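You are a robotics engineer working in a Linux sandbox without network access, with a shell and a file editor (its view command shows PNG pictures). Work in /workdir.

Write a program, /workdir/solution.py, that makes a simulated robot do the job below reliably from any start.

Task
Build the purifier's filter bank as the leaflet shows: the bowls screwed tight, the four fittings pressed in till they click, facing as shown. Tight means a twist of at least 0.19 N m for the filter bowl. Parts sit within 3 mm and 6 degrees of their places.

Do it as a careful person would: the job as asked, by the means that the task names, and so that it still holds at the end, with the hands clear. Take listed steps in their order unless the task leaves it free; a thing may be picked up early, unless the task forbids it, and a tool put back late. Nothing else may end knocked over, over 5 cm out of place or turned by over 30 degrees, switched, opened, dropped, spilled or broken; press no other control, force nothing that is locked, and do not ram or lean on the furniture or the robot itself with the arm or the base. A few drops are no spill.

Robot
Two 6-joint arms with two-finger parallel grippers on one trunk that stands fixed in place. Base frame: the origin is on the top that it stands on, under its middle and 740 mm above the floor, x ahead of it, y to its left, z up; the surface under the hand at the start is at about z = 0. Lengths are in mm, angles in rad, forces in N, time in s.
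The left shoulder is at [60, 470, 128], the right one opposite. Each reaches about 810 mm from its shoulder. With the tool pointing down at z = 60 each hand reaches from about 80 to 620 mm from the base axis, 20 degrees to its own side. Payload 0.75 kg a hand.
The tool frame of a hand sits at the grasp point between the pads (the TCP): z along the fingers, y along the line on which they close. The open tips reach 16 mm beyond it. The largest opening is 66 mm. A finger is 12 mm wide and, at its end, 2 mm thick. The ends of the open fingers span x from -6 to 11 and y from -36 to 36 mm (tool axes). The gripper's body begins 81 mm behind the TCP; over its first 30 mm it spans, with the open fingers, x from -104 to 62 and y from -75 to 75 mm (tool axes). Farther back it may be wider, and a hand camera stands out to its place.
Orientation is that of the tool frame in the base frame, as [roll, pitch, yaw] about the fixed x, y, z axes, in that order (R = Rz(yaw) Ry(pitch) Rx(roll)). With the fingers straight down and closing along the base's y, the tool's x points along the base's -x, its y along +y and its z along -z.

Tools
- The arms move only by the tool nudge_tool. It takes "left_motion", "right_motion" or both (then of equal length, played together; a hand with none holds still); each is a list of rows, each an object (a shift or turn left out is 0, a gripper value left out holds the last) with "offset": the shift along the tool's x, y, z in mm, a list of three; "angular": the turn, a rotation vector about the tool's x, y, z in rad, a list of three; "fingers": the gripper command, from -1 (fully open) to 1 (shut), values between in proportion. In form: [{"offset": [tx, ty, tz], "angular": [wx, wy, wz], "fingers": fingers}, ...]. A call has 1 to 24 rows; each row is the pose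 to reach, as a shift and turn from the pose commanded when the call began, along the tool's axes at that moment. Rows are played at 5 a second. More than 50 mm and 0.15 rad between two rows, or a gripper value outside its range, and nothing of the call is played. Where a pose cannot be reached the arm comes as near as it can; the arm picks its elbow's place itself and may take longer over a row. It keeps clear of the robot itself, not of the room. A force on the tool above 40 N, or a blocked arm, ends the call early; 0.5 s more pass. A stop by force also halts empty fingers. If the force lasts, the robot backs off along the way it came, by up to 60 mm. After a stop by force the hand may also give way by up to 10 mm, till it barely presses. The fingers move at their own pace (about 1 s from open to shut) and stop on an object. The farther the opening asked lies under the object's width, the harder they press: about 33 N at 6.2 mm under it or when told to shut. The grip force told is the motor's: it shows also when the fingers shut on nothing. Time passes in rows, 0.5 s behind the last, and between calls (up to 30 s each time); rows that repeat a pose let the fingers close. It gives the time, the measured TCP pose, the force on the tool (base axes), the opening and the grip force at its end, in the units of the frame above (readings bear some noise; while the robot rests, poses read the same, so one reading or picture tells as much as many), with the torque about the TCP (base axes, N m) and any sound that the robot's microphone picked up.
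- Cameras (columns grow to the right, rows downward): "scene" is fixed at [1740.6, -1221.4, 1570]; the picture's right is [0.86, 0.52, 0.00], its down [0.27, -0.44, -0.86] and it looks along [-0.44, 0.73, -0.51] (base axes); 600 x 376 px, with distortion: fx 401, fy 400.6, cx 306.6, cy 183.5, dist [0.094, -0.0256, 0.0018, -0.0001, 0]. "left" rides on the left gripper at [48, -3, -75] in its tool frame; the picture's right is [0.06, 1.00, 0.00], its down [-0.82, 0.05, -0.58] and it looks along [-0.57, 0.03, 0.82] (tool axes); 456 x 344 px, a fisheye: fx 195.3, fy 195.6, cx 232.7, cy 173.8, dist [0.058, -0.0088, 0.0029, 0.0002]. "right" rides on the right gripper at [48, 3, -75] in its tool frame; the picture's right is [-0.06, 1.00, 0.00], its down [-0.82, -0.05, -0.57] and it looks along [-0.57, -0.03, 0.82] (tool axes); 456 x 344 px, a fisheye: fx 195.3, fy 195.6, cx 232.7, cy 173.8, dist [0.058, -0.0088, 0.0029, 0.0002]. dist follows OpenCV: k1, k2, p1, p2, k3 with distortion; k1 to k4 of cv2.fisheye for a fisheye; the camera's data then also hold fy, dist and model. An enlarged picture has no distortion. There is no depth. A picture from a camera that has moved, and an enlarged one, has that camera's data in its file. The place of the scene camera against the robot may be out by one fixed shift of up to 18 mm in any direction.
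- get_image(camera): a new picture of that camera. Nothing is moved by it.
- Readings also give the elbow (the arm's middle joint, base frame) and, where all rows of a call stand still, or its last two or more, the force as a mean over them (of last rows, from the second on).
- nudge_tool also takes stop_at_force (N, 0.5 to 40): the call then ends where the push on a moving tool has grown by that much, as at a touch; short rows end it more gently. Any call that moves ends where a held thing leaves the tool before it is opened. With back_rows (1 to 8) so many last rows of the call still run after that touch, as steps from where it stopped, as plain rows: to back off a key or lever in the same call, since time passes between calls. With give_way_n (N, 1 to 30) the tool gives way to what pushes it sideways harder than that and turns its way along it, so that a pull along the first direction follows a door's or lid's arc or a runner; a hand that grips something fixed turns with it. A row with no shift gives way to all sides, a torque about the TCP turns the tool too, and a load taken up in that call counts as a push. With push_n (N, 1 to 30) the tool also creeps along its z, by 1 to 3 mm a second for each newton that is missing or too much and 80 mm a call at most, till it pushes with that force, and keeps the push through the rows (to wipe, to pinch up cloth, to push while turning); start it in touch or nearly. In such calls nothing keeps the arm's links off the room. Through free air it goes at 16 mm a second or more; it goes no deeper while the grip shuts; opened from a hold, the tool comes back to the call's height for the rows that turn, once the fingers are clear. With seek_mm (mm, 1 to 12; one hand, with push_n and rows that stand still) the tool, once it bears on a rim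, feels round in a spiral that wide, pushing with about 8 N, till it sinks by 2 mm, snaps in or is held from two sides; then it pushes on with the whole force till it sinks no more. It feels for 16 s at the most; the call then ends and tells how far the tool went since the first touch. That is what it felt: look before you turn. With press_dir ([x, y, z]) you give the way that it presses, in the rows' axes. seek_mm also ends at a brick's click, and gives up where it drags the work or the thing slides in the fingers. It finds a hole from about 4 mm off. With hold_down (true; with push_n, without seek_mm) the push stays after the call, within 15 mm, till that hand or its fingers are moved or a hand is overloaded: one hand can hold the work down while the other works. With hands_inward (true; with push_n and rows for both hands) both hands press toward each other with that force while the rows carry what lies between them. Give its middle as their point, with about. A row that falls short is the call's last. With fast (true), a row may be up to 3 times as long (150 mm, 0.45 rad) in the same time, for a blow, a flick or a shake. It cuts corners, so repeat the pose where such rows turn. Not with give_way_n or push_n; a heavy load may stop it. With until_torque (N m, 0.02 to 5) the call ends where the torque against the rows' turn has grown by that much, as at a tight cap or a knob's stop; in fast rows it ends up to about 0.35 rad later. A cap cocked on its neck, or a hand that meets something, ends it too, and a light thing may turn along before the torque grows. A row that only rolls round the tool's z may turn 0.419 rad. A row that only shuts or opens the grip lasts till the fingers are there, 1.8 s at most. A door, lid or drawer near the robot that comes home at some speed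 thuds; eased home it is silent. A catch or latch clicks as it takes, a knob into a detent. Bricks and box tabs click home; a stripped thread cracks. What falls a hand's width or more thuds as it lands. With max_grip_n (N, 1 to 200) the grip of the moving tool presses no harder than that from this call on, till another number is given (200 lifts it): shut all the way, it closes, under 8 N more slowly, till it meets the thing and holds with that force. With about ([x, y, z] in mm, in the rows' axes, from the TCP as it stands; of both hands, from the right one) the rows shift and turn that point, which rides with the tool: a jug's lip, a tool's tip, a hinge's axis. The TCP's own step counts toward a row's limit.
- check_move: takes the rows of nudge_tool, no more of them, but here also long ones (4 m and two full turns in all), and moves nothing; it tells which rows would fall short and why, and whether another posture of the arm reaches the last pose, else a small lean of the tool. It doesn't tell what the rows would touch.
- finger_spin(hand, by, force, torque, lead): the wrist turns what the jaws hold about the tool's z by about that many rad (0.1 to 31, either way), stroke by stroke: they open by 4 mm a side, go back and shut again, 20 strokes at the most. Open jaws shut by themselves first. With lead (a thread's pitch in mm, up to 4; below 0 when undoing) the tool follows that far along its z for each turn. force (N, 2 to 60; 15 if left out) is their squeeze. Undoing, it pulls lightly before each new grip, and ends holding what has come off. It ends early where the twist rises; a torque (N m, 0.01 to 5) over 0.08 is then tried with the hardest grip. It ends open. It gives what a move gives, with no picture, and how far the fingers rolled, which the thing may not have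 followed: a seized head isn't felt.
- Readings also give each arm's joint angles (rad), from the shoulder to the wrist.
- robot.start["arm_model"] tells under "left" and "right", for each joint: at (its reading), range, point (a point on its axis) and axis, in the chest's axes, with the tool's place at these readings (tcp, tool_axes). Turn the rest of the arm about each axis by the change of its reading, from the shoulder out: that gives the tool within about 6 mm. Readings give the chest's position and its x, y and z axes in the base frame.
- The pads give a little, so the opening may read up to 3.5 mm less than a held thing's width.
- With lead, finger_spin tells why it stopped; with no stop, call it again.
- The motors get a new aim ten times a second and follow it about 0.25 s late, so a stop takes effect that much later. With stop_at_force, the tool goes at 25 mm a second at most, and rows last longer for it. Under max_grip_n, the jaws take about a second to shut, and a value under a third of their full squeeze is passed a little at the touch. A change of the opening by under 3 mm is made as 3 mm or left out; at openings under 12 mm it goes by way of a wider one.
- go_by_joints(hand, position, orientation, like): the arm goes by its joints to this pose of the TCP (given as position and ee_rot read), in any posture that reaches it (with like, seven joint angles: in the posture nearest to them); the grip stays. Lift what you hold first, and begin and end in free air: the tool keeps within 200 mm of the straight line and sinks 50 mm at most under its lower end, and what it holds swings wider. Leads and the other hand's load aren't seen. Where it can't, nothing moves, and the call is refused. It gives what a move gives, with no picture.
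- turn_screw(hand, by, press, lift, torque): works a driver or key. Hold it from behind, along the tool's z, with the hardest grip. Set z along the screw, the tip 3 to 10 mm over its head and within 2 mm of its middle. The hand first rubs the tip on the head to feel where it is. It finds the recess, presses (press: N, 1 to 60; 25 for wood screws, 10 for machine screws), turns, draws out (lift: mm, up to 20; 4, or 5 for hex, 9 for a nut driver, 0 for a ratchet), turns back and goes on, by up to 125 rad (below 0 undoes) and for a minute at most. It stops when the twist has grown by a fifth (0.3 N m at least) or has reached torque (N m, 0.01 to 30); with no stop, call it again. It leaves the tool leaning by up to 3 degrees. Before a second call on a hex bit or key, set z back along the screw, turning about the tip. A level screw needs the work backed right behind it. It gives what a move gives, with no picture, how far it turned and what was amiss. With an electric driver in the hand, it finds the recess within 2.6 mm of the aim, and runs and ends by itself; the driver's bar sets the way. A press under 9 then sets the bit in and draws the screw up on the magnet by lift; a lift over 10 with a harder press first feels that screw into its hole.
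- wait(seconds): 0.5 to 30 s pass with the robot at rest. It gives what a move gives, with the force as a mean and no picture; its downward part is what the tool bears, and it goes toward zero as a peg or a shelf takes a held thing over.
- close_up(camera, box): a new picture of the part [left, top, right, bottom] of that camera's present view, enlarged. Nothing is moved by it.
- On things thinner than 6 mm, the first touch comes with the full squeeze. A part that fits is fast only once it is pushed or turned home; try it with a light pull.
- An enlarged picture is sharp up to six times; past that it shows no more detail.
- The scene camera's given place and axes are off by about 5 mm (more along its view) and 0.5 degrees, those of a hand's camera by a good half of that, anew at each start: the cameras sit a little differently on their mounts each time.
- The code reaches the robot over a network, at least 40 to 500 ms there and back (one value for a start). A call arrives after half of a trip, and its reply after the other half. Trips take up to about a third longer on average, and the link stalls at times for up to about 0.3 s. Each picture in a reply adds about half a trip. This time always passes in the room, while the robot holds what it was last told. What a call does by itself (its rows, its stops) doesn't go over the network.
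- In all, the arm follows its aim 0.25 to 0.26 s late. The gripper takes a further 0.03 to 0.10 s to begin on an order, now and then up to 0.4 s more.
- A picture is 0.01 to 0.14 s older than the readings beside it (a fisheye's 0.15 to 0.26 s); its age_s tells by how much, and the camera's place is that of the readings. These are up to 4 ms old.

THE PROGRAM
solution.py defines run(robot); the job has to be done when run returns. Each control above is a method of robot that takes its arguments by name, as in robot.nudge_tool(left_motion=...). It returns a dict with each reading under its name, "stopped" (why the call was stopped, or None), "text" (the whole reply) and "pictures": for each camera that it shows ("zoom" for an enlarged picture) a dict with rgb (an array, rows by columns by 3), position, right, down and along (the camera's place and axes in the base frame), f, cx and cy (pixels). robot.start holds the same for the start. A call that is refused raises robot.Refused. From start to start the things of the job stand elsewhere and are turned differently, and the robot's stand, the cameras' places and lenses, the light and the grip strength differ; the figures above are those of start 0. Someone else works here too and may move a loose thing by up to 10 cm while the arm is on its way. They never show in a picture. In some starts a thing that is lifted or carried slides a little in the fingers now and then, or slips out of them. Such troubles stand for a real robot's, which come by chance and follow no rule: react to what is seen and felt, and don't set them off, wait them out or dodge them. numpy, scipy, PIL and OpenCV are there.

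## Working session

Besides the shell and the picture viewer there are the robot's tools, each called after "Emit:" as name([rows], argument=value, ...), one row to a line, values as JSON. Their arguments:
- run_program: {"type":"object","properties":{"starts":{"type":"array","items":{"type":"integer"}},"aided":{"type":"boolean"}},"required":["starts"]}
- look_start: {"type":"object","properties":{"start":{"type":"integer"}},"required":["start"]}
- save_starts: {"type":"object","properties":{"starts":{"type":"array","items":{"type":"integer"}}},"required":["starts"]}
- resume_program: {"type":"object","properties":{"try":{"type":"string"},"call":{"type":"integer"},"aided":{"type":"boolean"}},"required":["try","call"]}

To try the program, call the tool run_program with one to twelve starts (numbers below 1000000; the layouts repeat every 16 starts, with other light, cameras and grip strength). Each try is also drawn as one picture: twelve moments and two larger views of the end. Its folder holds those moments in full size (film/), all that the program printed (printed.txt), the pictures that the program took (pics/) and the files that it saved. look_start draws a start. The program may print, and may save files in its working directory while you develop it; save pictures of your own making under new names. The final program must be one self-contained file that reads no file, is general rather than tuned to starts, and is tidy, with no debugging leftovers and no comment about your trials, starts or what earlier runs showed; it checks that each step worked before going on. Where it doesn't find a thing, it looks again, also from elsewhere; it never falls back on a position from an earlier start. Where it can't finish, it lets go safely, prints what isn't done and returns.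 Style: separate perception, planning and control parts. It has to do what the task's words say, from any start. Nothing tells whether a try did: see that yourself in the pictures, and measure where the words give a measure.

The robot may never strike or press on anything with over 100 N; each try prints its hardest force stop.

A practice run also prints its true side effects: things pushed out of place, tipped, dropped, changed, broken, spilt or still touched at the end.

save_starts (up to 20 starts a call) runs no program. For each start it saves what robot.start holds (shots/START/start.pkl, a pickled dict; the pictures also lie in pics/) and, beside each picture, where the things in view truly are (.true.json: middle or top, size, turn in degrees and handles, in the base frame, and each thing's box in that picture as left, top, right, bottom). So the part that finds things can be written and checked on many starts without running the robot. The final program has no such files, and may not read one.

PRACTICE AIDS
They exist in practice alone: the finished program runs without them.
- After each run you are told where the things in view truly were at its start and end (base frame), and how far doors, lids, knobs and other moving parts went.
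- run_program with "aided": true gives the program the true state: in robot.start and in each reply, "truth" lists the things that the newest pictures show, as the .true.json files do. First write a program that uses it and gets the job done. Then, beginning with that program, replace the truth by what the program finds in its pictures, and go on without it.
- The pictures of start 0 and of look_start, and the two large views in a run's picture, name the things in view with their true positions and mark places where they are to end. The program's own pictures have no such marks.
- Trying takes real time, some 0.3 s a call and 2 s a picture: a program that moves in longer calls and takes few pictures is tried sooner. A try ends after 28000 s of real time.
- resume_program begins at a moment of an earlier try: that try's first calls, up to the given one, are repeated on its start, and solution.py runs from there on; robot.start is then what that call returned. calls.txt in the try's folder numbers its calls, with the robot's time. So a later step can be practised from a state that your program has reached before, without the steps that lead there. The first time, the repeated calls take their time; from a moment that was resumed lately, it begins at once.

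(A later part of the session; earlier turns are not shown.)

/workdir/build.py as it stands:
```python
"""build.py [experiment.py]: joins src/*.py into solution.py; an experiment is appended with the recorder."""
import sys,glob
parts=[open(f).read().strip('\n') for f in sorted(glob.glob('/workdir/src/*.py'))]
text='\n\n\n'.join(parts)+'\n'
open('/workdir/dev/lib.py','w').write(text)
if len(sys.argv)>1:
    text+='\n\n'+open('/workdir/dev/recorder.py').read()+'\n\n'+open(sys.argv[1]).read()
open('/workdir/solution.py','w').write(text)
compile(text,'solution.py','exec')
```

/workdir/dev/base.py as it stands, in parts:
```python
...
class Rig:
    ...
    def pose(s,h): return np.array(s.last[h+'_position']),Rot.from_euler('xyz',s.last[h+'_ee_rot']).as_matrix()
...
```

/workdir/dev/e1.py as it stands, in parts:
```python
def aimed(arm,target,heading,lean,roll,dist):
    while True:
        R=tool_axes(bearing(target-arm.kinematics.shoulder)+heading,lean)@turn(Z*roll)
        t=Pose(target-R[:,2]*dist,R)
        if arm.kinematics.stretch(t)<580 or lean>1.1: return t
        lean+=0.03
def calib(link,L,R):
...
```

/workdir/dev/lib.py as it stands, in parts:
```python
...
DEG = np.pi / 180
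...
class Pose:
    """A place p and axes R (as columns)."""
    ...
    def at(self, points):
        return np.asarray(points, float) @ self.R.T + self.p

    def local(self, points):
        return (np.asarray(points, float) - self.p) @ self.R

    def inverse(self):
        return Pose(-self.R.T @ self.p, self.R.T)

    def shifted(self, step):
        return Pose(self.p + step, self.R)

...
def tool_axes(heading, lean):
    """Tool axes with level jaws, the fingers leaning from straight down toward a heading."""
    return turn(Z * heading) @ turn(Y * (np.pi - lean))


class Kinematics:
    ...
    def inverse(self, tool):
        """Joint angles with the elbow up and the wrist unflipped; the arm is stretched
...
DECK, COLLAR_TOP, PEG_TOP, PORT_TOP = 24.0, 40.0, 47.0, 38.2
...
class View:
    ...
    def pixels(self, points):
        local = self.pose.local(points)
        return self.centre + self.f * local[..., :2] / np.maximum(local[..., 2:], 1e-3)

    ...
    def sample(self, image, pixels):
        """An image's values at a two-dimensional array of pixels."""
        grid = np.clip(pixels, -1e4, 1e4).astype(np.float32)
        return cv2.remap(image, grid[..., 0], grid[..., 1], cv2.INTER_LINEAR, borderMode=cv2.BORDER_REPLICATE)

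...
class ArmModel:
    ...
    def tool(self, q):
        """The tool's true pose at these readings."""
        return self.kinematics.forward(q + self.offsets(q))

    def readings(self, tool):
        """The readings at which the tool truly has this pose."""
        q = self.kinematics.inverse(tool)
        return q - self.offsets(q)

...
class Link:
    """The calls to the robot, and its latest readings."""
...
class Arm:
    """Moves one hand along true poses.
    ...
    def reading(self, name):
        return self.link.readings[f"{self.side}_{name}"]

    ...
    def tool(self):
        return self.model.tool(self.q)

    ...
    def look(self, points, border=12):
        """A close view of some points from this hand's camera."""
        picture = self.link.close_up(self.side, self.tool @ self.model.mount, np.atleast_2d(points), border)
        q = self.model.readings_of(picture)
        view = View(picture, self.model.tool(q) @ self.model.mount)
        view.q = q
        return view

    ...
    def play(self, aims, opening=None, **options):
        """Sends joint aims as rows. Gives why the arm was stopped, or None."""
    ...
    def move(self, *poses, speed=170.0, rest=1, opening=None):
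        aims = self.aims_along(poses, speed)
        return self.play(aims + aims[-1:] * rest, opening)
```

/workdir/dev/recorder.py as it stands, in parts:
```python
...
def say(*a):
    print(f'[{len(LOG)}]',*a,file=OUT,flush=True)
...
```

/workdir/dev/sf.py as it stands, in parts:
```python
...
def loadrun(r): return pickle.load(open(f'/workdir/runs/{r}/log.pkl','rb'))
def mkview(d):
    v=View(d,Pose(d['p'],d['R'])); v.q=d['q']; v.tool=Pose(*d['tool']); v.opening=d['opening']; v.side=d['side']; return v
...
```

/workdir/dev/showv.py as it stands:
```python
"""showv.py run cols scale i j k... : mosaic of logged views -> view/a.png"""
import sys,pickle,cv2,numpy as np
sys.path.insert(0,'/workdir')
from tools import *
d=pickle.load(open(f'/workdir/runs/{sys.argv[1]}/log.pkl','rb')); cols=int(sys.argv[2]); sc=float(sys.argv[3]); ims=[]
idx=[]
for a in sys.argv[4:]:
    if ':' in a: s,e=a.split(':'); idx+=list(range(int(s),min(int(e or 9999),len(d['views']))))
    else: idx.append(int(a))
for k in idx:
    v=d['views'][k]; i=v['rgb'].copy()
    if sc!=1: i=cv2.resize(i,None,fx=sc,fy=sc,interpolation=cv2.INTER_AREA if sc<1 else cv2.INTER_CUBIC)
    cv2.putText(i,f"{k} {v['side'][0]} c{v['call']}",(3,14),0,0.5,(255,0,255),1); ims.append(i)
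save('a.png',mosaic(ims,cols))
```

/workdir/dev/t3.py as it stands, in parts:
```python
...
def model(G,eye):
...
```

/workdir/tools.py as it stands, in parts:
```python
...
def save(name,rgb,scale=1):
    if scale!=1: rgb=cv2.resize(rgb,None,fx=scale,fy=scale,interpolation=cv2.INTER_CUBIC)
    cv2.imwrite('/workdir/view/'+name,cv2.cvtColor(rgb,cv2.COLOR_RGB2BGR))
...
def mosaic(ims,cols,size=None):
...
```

View /workdir/view/a.png

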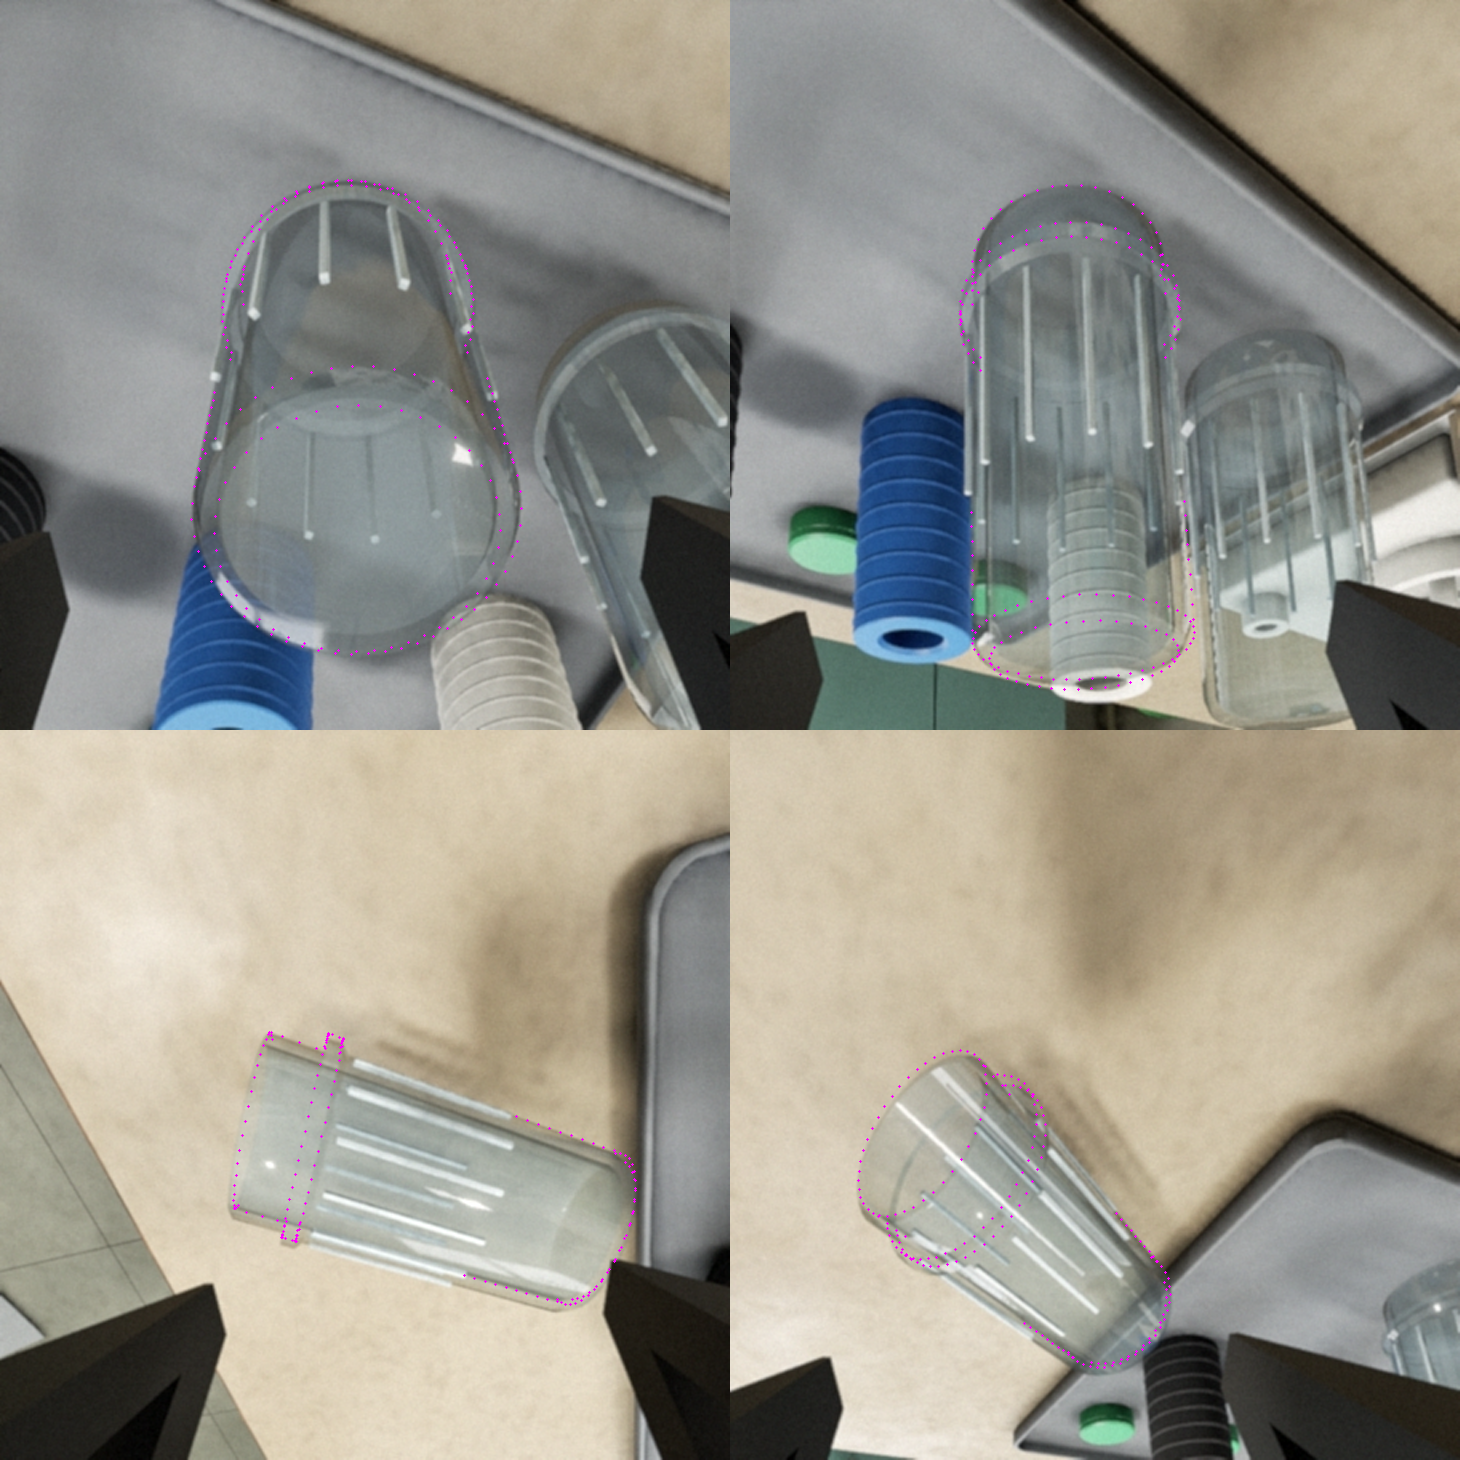

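```bash
cd /workdir
sed -n 1,29p dev/e1.py > /dev/null; head -c 2000 dev/e1.py | tail -c 200; cp dev/e1.py dev/c1.py; cat dev/c1.py > dev/e3.py; cat >> dev/e3.py <<'E'
@recorded
def run(robot):
    link=Link(robot); L=Arm(link,'left'); R=Arm(link,'right')
    head=calib(link,L,R)
    R.move(Pose([330,-160,290],tool_axes(60*DEG,75*DEG)),rest=2)
    def shot():
        t=L.tool
        v=R.look(t.at([[x,y,z] for x in (-105,65) for y in (-75,75) for z in (20,-190)]),0); VIEWS[-1]['other']=(t.p,t.R,L.opening)
        v=R.look(t.at([[x,y,z] for x in (-25,25) for y in (-40,40) for z in (20,-85)]),0); VIEWS[-1]['other']=(t.p,t.R,L.opening)
    P=[400,130,215]
    for hd,op in ((-115,66),(-115,18),(-70,18),(-25,18),(-25,66),(20,18),(65,18),(65,66)):
        L.move(Pose(P,tool_axes(hd*DEG,0)),rest=4,opening=op); shot()
    L.move(Pose(P,tool_axes(-60*DEG,0)))
    for hd,lean,op in ((-100,50,18),(-112,90,18),(-112,90,66)):
        L.move(Pose([400,90,290],tool_axes(hd*DEG,lean*DEG)),rest=4,opening=op); shot()
    L.move(Pose([350,330,280],tool_axes(-.4,0.2)))
    for op in (66,52,36,18,0):
        L.move(L.tool,rest=5,opening=op); L.look(L.tool.at([[x,y,z] for x in (-10,10) for y in (-40,40) for z in (30,-30)]),10)
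    R.move(Pose([350,-330,280],tool_axes(.4,0.2)))
    # stiffness: press the shut fingers on the deck
    spot=head.at([46,82,DECK]); t=aimed(L,spot,0,.3,0,16)
    L.move(t.shifted(Z*120),t.shifted(Z*10),rest=2)
    L.look(head.at([[x,y,40] for x in (-55,60) for y in (-135,135)]),15)
    q0=L.model.readings(t)
    for dz in (5,0,-3,-6,-10,-15,-20,-30,-40,-30,-20,-10,0):
        L.move(t.shifted(Z*dz),speed=40,rest=3) if False else None
        q=L.model.readings(t.shifted(Z*dz))
        L.play([q-L.sag]*4)
        say('dz',dz,'tip',L.tool.at([0,0,16])-spot,'F',L.reading('wrist_force'),L.reading('ft_torque'),'dq',(L.q-L.kinematics.inverse(L.commanded))*1000,'q',L.q)
    L.move(t.shifted(Z*60))
    # push the OUT port sideways
    spot=head.at([46,123+25,DECK+6]); t=aimed(L,spot,0,.3,0,16)
    L.move(t.shifted(Z*60),t,rest=2)
    for dy in (0,8,12,16,20,25,30,35,0):
        q=L.model.readings(t.shifted(-head.R[:,1]*dy))
        L.play([q-L.sag]*4)
        say('dy',dy,'tip',head.local(L.tool.at([0,0,16])),'F',L.reading('wrist_force'),L.reading('ft_torque'),'dq',(L.q-L.kinematics.inverse(L.commanded))*1000,'q',L.q)
    L.move(t.shifted(Z*100))
E
python3 build.py dev/e3.py
```

```text
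EG,2),np.array(mis))
        arm.move(Pose([350,sg*330,280],tool_axes(-sg*.4,0.2)))
    for a in (L,R): say(a.side,a.model.errors[:8]/DEG,a.model.errors[8:11],a.model.errors[11:]/DEG)
    return head
```

Emit:
run_program(starts=[0], aided=true)

```text
start 0: the program ran to its end; ended at 152 s after 102 calls; force stops 0; side effects: none; picture: runs/008_start0/film.png
truly, at the start (base frame, mm): filter head middle [419.0, -38.0, 24.0], turned 91.0 degrees; core tube middle [366.0, 185.0, 52.0], turned 92.0 degrees; rubber seal middle [446.0, 188.0, 9.0], turned 92.0 degrees; sediment cartridge middle [472.0, -255.0, 44.0], turned 90.0 degrees; end cap middle [550.0, -415.0, 11.0], turned 90.0 degrees; core tube middle [363.0, 265.0, 52.0], turned 92.0 degrees; rubber seal middle [443.0, 268.0, 9.0], turned 92.0 degrees; carbon cartridge middle [472.0, -415.0, 44.0], turned 90.0 degrees; end cap middle [550.0, -335.0, 11.0], turned 90.0 degrees; core tube middle [361.0, 345.0, 52.0], turned 92.0 degrees; rubber seal middle [441.0, 348.0, 9.0], turned 92.0 degrees; mineral cartridge middle [472.0, -335.0, 44.0], turned 90.0 degrees; end cap middle [550.0, -255.0, 11.0], turned 90.0 degrees; filter bowl middle [398.0, -527.0, 28.0], turned 58.0 degrees; filter bowl middle [385.0, -335.0, 60.0], turned 90.0 degrees; filter bowl middle [385.0, -255.0, 60.0], turned 90.0 degrees
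truly, at the end (base frame, mm): filter head middle [423.0, -39.0, 24.0], turned 90.0 degrees; core tube middle [366.0, 185.0, 52.0], turned 92.0 degrees; rubber seal middle [446.0, 188.0, 9.0], turned 92.0 degrees; sediment cartridge middle [472.0, -255.0, 44.0], turned 90.0 degrees; end cap middle [550.0, -415.0, 11.0], turned 90.0 degrees; core tube middle [363.0, 265.0, 52.0], turned 92.0 degrees; rubber seal middle [443.0, 268.0, 9.0], turned 92.0 degrees; carbon cartridge middle [472.0, -415.0, 44.0], turned 90.0 degrees; end cap middle [550.0, -335.0, 11.0], turned 90.0 degrees; core tube middle [361.0, 345.0, 52.0], turned 92.0 degrees; rubber seal middle [441.0, 348.0, 9.0], turned 92.0 degrees; mineral cartridge middle [472.0, -335.0, 44.0], turned 90.0 degrees; end cap middle [550.0, -255.0, 11.0], turned 90.0 degrees; filter bowl middle [398.0, -527.0, 28.0], turned 58.0 degrees; filter bowl middle [385.0, -335.0, 60.0], turned 90.0 degrees; filter bowl middle [385.0, -255.0, 60.0], turned 90.0 degrees
```

```bash
cd /workdir; grep -v search runs/008_start0/out.txt | sed -n '13,$p' | cut -c1-220; python3 dev/showv.py 008_start0 6 0.9 12:34
```

```text
[28] left [-1.25  0.54 -0.36  4.57  0.28 -2.56  0.02  0.03] [-0.48 -0.04  4.66] [ 0.15 -0.3  -0.06]
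[28] right [ 1.1  -0.14 -0.23 -0.76 -2.19 -0.83 -0.01 -0.01] [ 4.18 -1.18 -3.5 ] [-0.29  0.09 -0.  ]
[78] dz 5 tip [-0.15 -1.49  8.2 ] F [3.1, -2.7, 0.6] [0.08, 0.14, 0.0] dq [ 0.2  19.54  6.36 -7.13  0.77  3.6 ] q [-0.78  0.66  1.21 -0.09  0.96  0.05]
[79] dz 0 tip [ 0.19 -2.1   7.96] F [0.5, -0.7, 1.5] [0.1, 0.07, 0.02] dq [-1.09 12.74  3.24 -3.88  5.35 -0.85] q [-0.78  0.66  1.21 -0.08  0.95  0.04]
[80] dz -3 tip [ 0.68 -2.21  6.87] F [1.3, -1.0, 0.9] [0.02, 0.12, -0.01] dq [-0.93 11.87 -1.87 -2.81 11.3  -1.22] q [-0.78  0.66  1.21 -0.08  0.95  0.04]
[81] dz -6 tip [ 1.05 -2.21  5.78] F [0.7, 0.1, 2.3] [0.09, 0.12, -0.01] dq [-0.26  7.71 -0.1  -3.59  9.78  0.49] q [-0.78  0.66  1.22 -0.08  0.94  0.05]
[82] dz -10 tip [ 1.71 -2.92  4.09] F [0.8, -1.0, 1.1] [0.1, 0.1, -0.01] dq [-0.13  5.5  -3.27 -4.14 11.19  1.52] q [-0.78  0.66  1.22 -0.08  0.93  0.05]
[83] dz -15 tip [ 2.23 -3.31  3.44] F [-3.0, 2.8, 10.1] [0.23, 0.17, -0.04] dq [-0.64 -0.64 -6.4  -1.85 16.36  0.13] q [-0.78  0.66  1.22 -0.08  0.93  0.04]
[84] dz -20 tip [ 3.62 -4.85  3.67] F [-3.9, 2.3, 13.0] [0.22, 0.16, -0.03] dq [ -0.53  -7.32 -10.    -2.64  15.69   1.57] q [-0.78  0.66  1.22 -0.08  0.91  0.05]
[85] dz -30 tip [ 6.36 -7.1   3.56] F [-2.8, 1.8, 19.7] [0.23, 0.27, -0.07] dq [  0.93 -23.8   -8.73  -5.36   7.12   6.78] q [-0.78  0.66  1.24 -0.09  0.88  0.05]
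[86] dz -40 tip [ 8.97 -9.68  3.59] F [-4.5, 3.3, 26.1] [0.3, 0.27, -0.02] dq [  0.5  -38.74 -11.15  -3.38   3.27   4.99] q [-0.78  0.66  1.24 -0.08  0.85  0.05]
[87] dz -30 tip [ 8.97 -9.58  3.79] F [3.1, -2.2, 15.4] [0.0, -0.02, -0.04] dq [  0.64 -24.47  -2.52  -3.42 -19.62   5.13] q [-0.78  0.66  1.24 -0.08  0.85  0.05]
[88] dz -20 tip [ 7.14 -7.18  3.94] F [1.9, -2.2, 7.9] [-0.17, -0.16, 0.0] dq [  0.41 -10.96   3.02  -0.49 -21.98  -1.16] q [-0.78  0.66  1.24 -0.08  0.87  0.04]
[89] dz -10 tip [ 3.88 -3.7   3.74] F [-0.6, -1.0, 3.2] [-0.12, -0.11, 0.0] dq [ -0.03   1.91   8.74   1.47 -14.7   -4.83] q [-0.78  0.66  1.23 -0.08  0.91  0.04]
[90] dz 0 tip [ 1.57 -0.73  3.44] F [-0.9, 0.1, 0.6] [-0.11, -0.14, 0.01] dq [  0.94  15.23  15.5    0.42 -13.39  -0.22] q [-0.78  0.66  1.23 -0.08  0.93  0.04]
[93] dy 0 tip [ 46.97 147.22  28.99] F [0.8, -0.9, -0.3] [0.11, 0.06, -0.01] dq [ 0.27 30.39  0.14 -0.48  4.48  0.17] q [-0.7   0.51  1.48 -0.08  0.84  0.04]
[94] dy 8 tip [ 46.1  139.56  33.91] F [-3.8, 4.1, -0.4] [-0.1, -0.1, 0.02] dq [ 1.57 13.17 15.4  -6.78 -7.47  1.79] q [-0.71  0.51  1.47 -0.08  0.85  0.03]
[95] dy 12 tip [ 47.05 135.5   38.04] F [-5.1, 4.5, -0.9] [-0.1, -0.13, 0.01] dq [ 2.47  6.92 12.67 -6.05 -3.94  1.58] q [-0.71  0.51  1.45 -0.08  0.86  0.02]
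[96] dy 16 tip [ 47.48 133.1   38.48] F [-4.2, 5.3, 0.4] [-0.1, -0.09, 0.0] dq [ 4.27  3.57 17.16 -3.14 -5.53  0.13] q [-0.72  0.52  1.44 -0.07  0.86  0.02]
[97] dy 20 tip [ 48.7  130.31  39.31] F [-4.7, 6.6, 1.7] [-0.1, -0.09, 0.03] dq [ 6.66  2.47 16.36 -0.73 -3.97  0.34] q [-0.72  0.53  1.42 -0.07  0.87  0.01]
[98] dy 25 tip [ 49.39 126.46  40.02] F [-3.4, 6.7, 1.9] [-0.11, -0.14, 0.04] dq [ 8.66  1.48 15.43  0.26 -0.43  1.85] q [-0.73  0.54  1.4  -0.07  0.88  0.  ]
[99] dy 30 tip [ 49.87 121.27  40.84] F [-5.7, 7.8, 2.2] [-0.02, -0.07, -0.01] dq [ 8.2   1.81 12.24  2.79  2.2   4.86] q [-0.74  0.55  1.38 -0.06  0.89 -0.  ]
[100] dy 35 tip [ 50.83 115.92  41.37] F [-5.5, 6.7, 3.1] [-0.04, -0.06, 0.01] dq [8.27 2.73 9.65 4.92 1.38 3.17] q [-0.74  0.56  1.35 -0.06  0.9  -0.01]
[101] dy 0 tip [ 45.07 144.87  29.46] F [3.9, -2.9, 1.0] [0.09, 0.11, -0.01] dq [-4.22 29.11  1.16 -4.12  2.6  -1.57] q [-0.7   0.51  1.48 -0.08  0.84  0.04]
[102] real time 214 cpu 4 pictures 40
```

View /workdir/view/a.png

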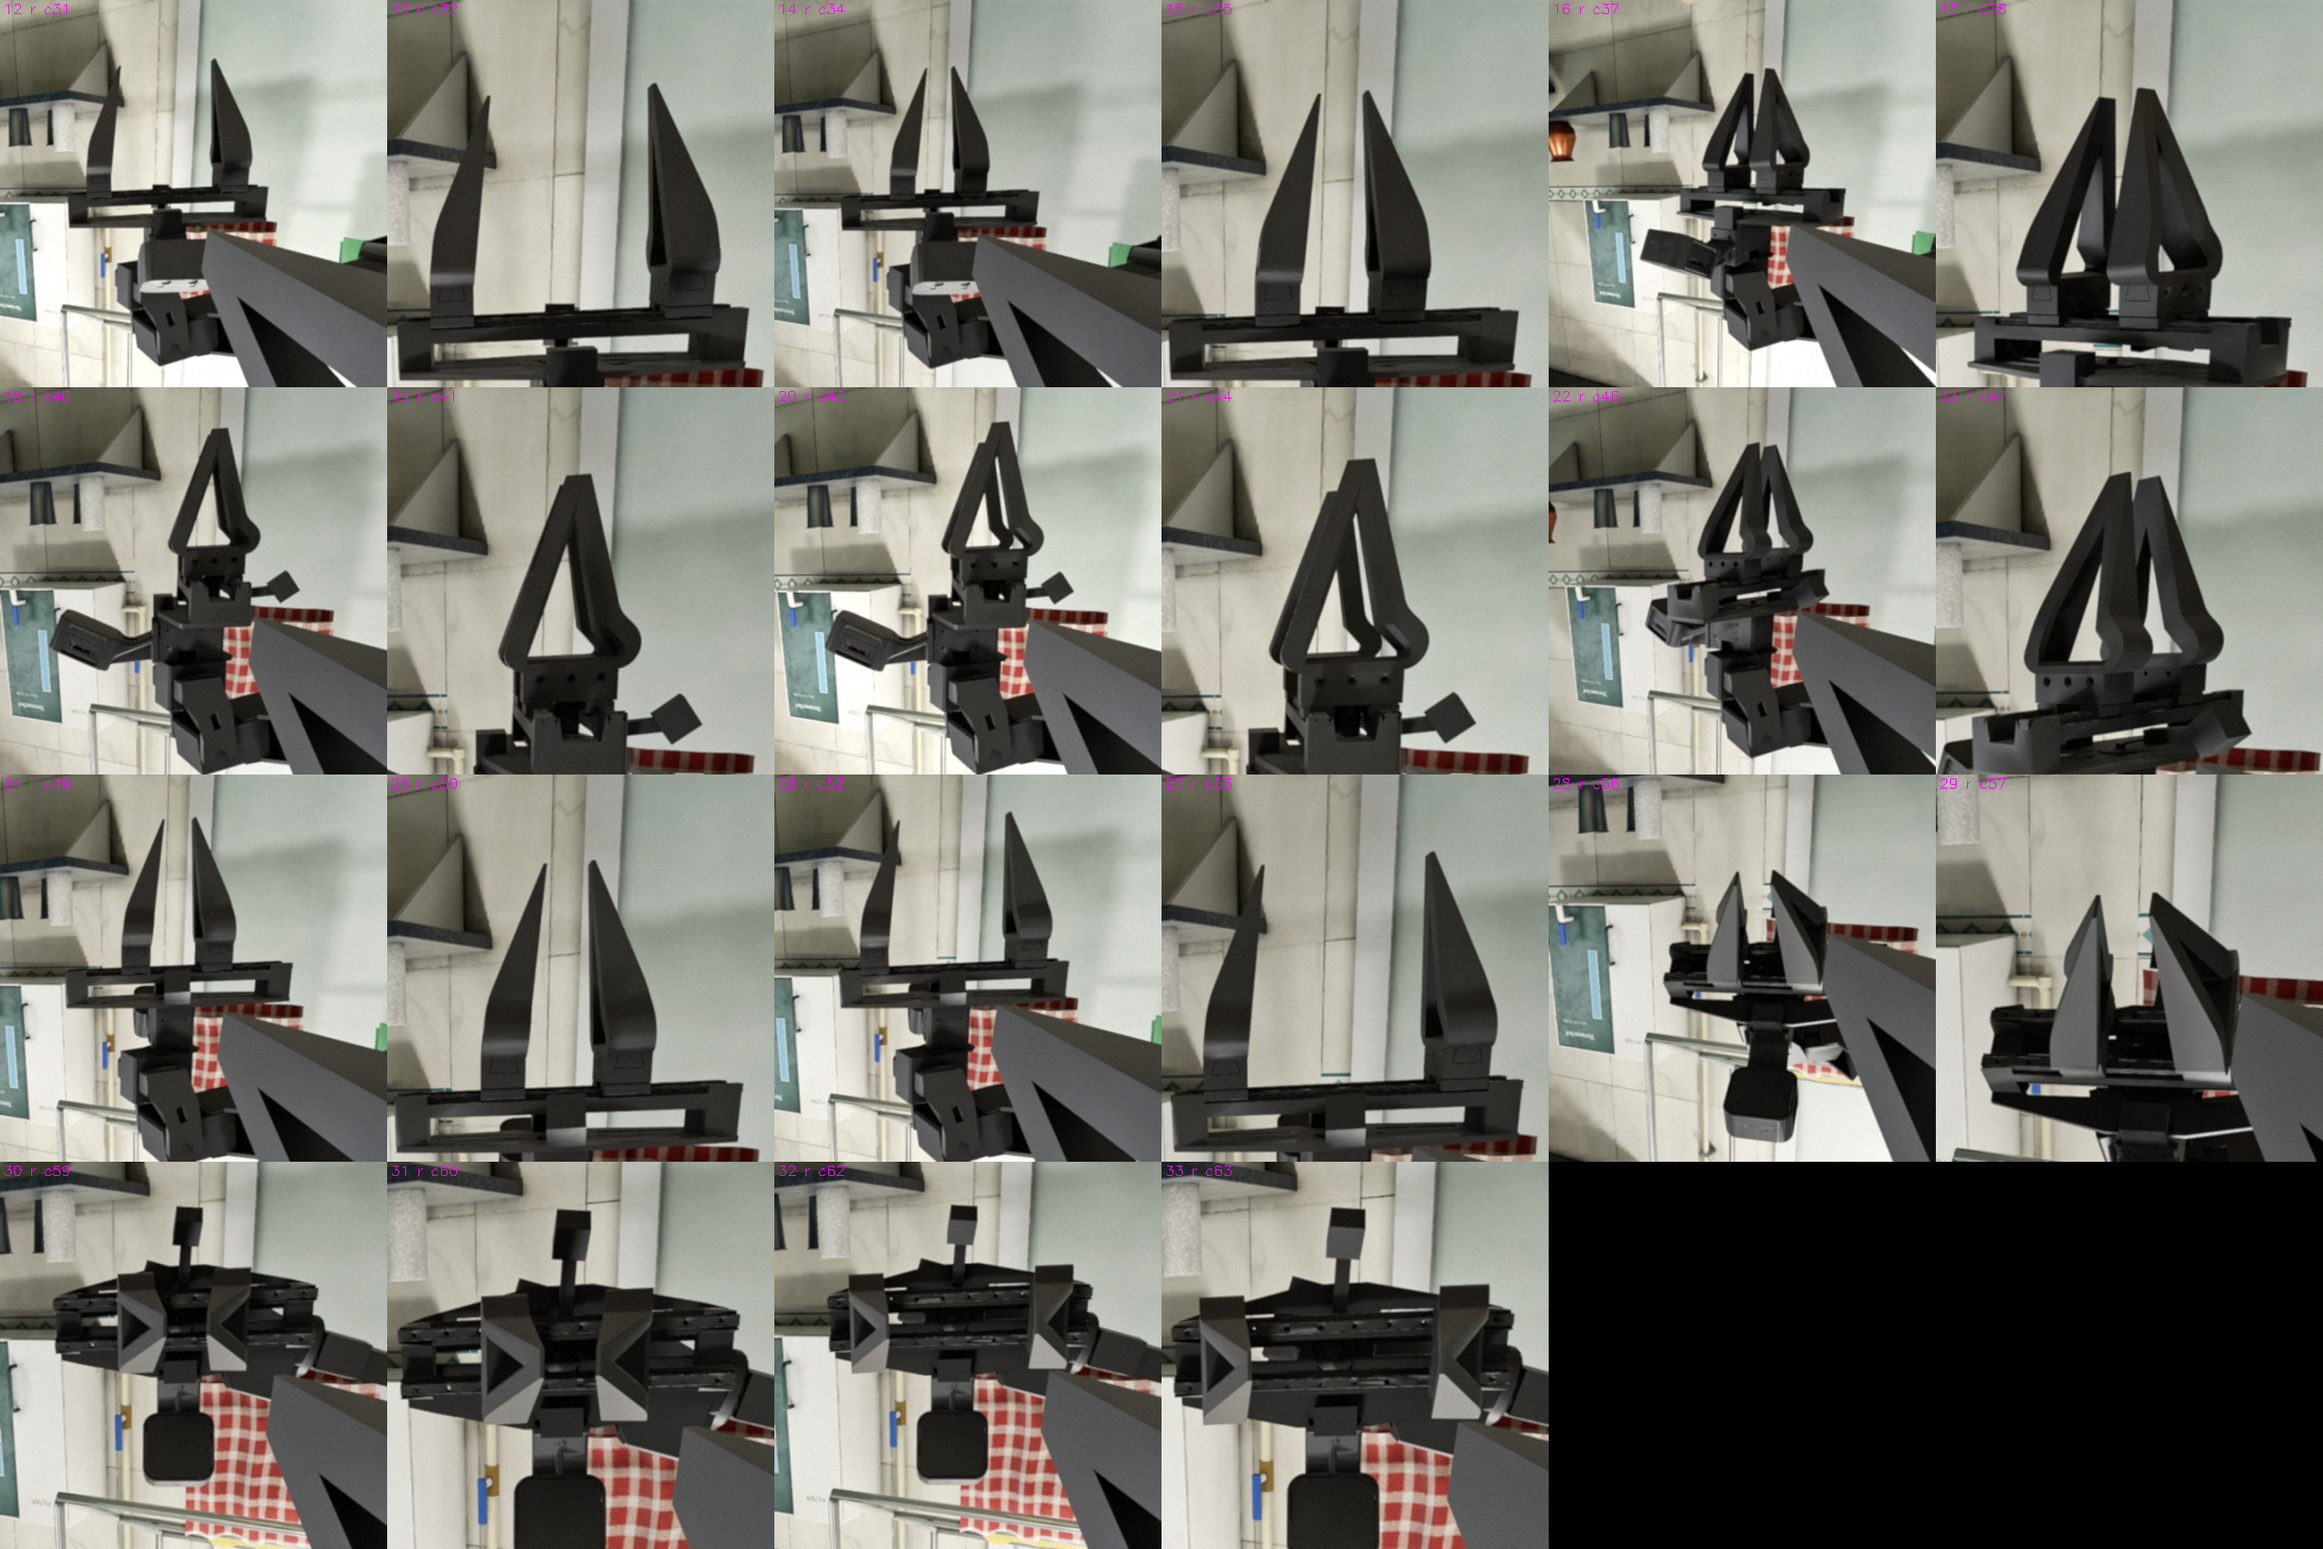

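```bash
cd /workdir; cat > dev/t13.py <<'E'
from sf import *
d=loadrun('008_start0')
def rect(k,o,ua,va,ur,vr,s,grid=10):
    v=mkview(d['views'][k]); p,R,op=d['views'][k]['other']; T=Pose(p,R)
    u,w=np.meshgrid(np.arange(ur[0],ur[1],1/s),np.arange(vr[0],vr[1],1/s))
    P=np.array(o)+u[...,None]*ua+w[...,None]*va
    im=v.sample(v.rgb,v.pixels(T.at(P))); im=(255*(im/255)**.55).astype(np.uint8).copy()
    for a in range(int(np.ceil(ur[0]/grid))*grid,ur[1],grid):
        x=int((a-ur[0])*s); im[:,x]=(im[:,x]*.5+np.array([0,128,0] if a else [128,0,0])).astype(np.uint8)
        if a%(2*grid)==0: cv2.putText(im,str(a),(x-8,12),0,.4,(255,0,0),1)
    for a in range(int(np.ceil(vr[0]/grid))*grid,vr[1],grid):
        y=int((a-vr[0])*s); im[y]=(im[y]*.5+np.array([0,128,0] if a else [128,0,0])).astype(np.uint8)
        if a%(2*grid)==0: cv2.putText(im,str(a),(0,y+4),0,.4,(255,0,0),1)
    print(k,op,'eye',T.local(v.pose.p))
    return im
a=[rect(18,[0,0,0],X,Z,(-120,80),(-210,30),3.5),rect(24,[0,0,0],Y,Z,(-100,100),(-210,30),3.5),rect(32,[0,0,-81],Y,X,(-100,100),(-140,100),3.5)]
e=d['views'][19]; sg=np.sign(Pose(*e['other'][:2]).local(e['p'])[1])
b=[rect(19,[0,sg*10,0],X,Z,(-45,70),(-100,25),6,5),rect(25,[0,0,0],Y,Z,(-55,60),(-100,25),6,5),rect(27,[0,0,0],Y,Z,(-58,58),(-100,25),6,5)]
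save('a.png',mosaic(a+b,3))
E
cd dev; python3 t13.py; cd ..; cp view/a.png view/b.png;  python3 dev/showv.py 008_start0 5 1 34:39
```

```text
18 18.5 eye [ -46.5  -384.37  -45.74]
24 17.8 eye [382.96 -45.22 -50.34]
32 66.1 eye [ 29.36  12.44 347.53]
19 18.5 eye [ -46.5  -384.37  -45.74]
25 17.8 eye [382.96 -45.22 -50.35]
27 65.5 eye [382.87 -46.35 -40.98]
```

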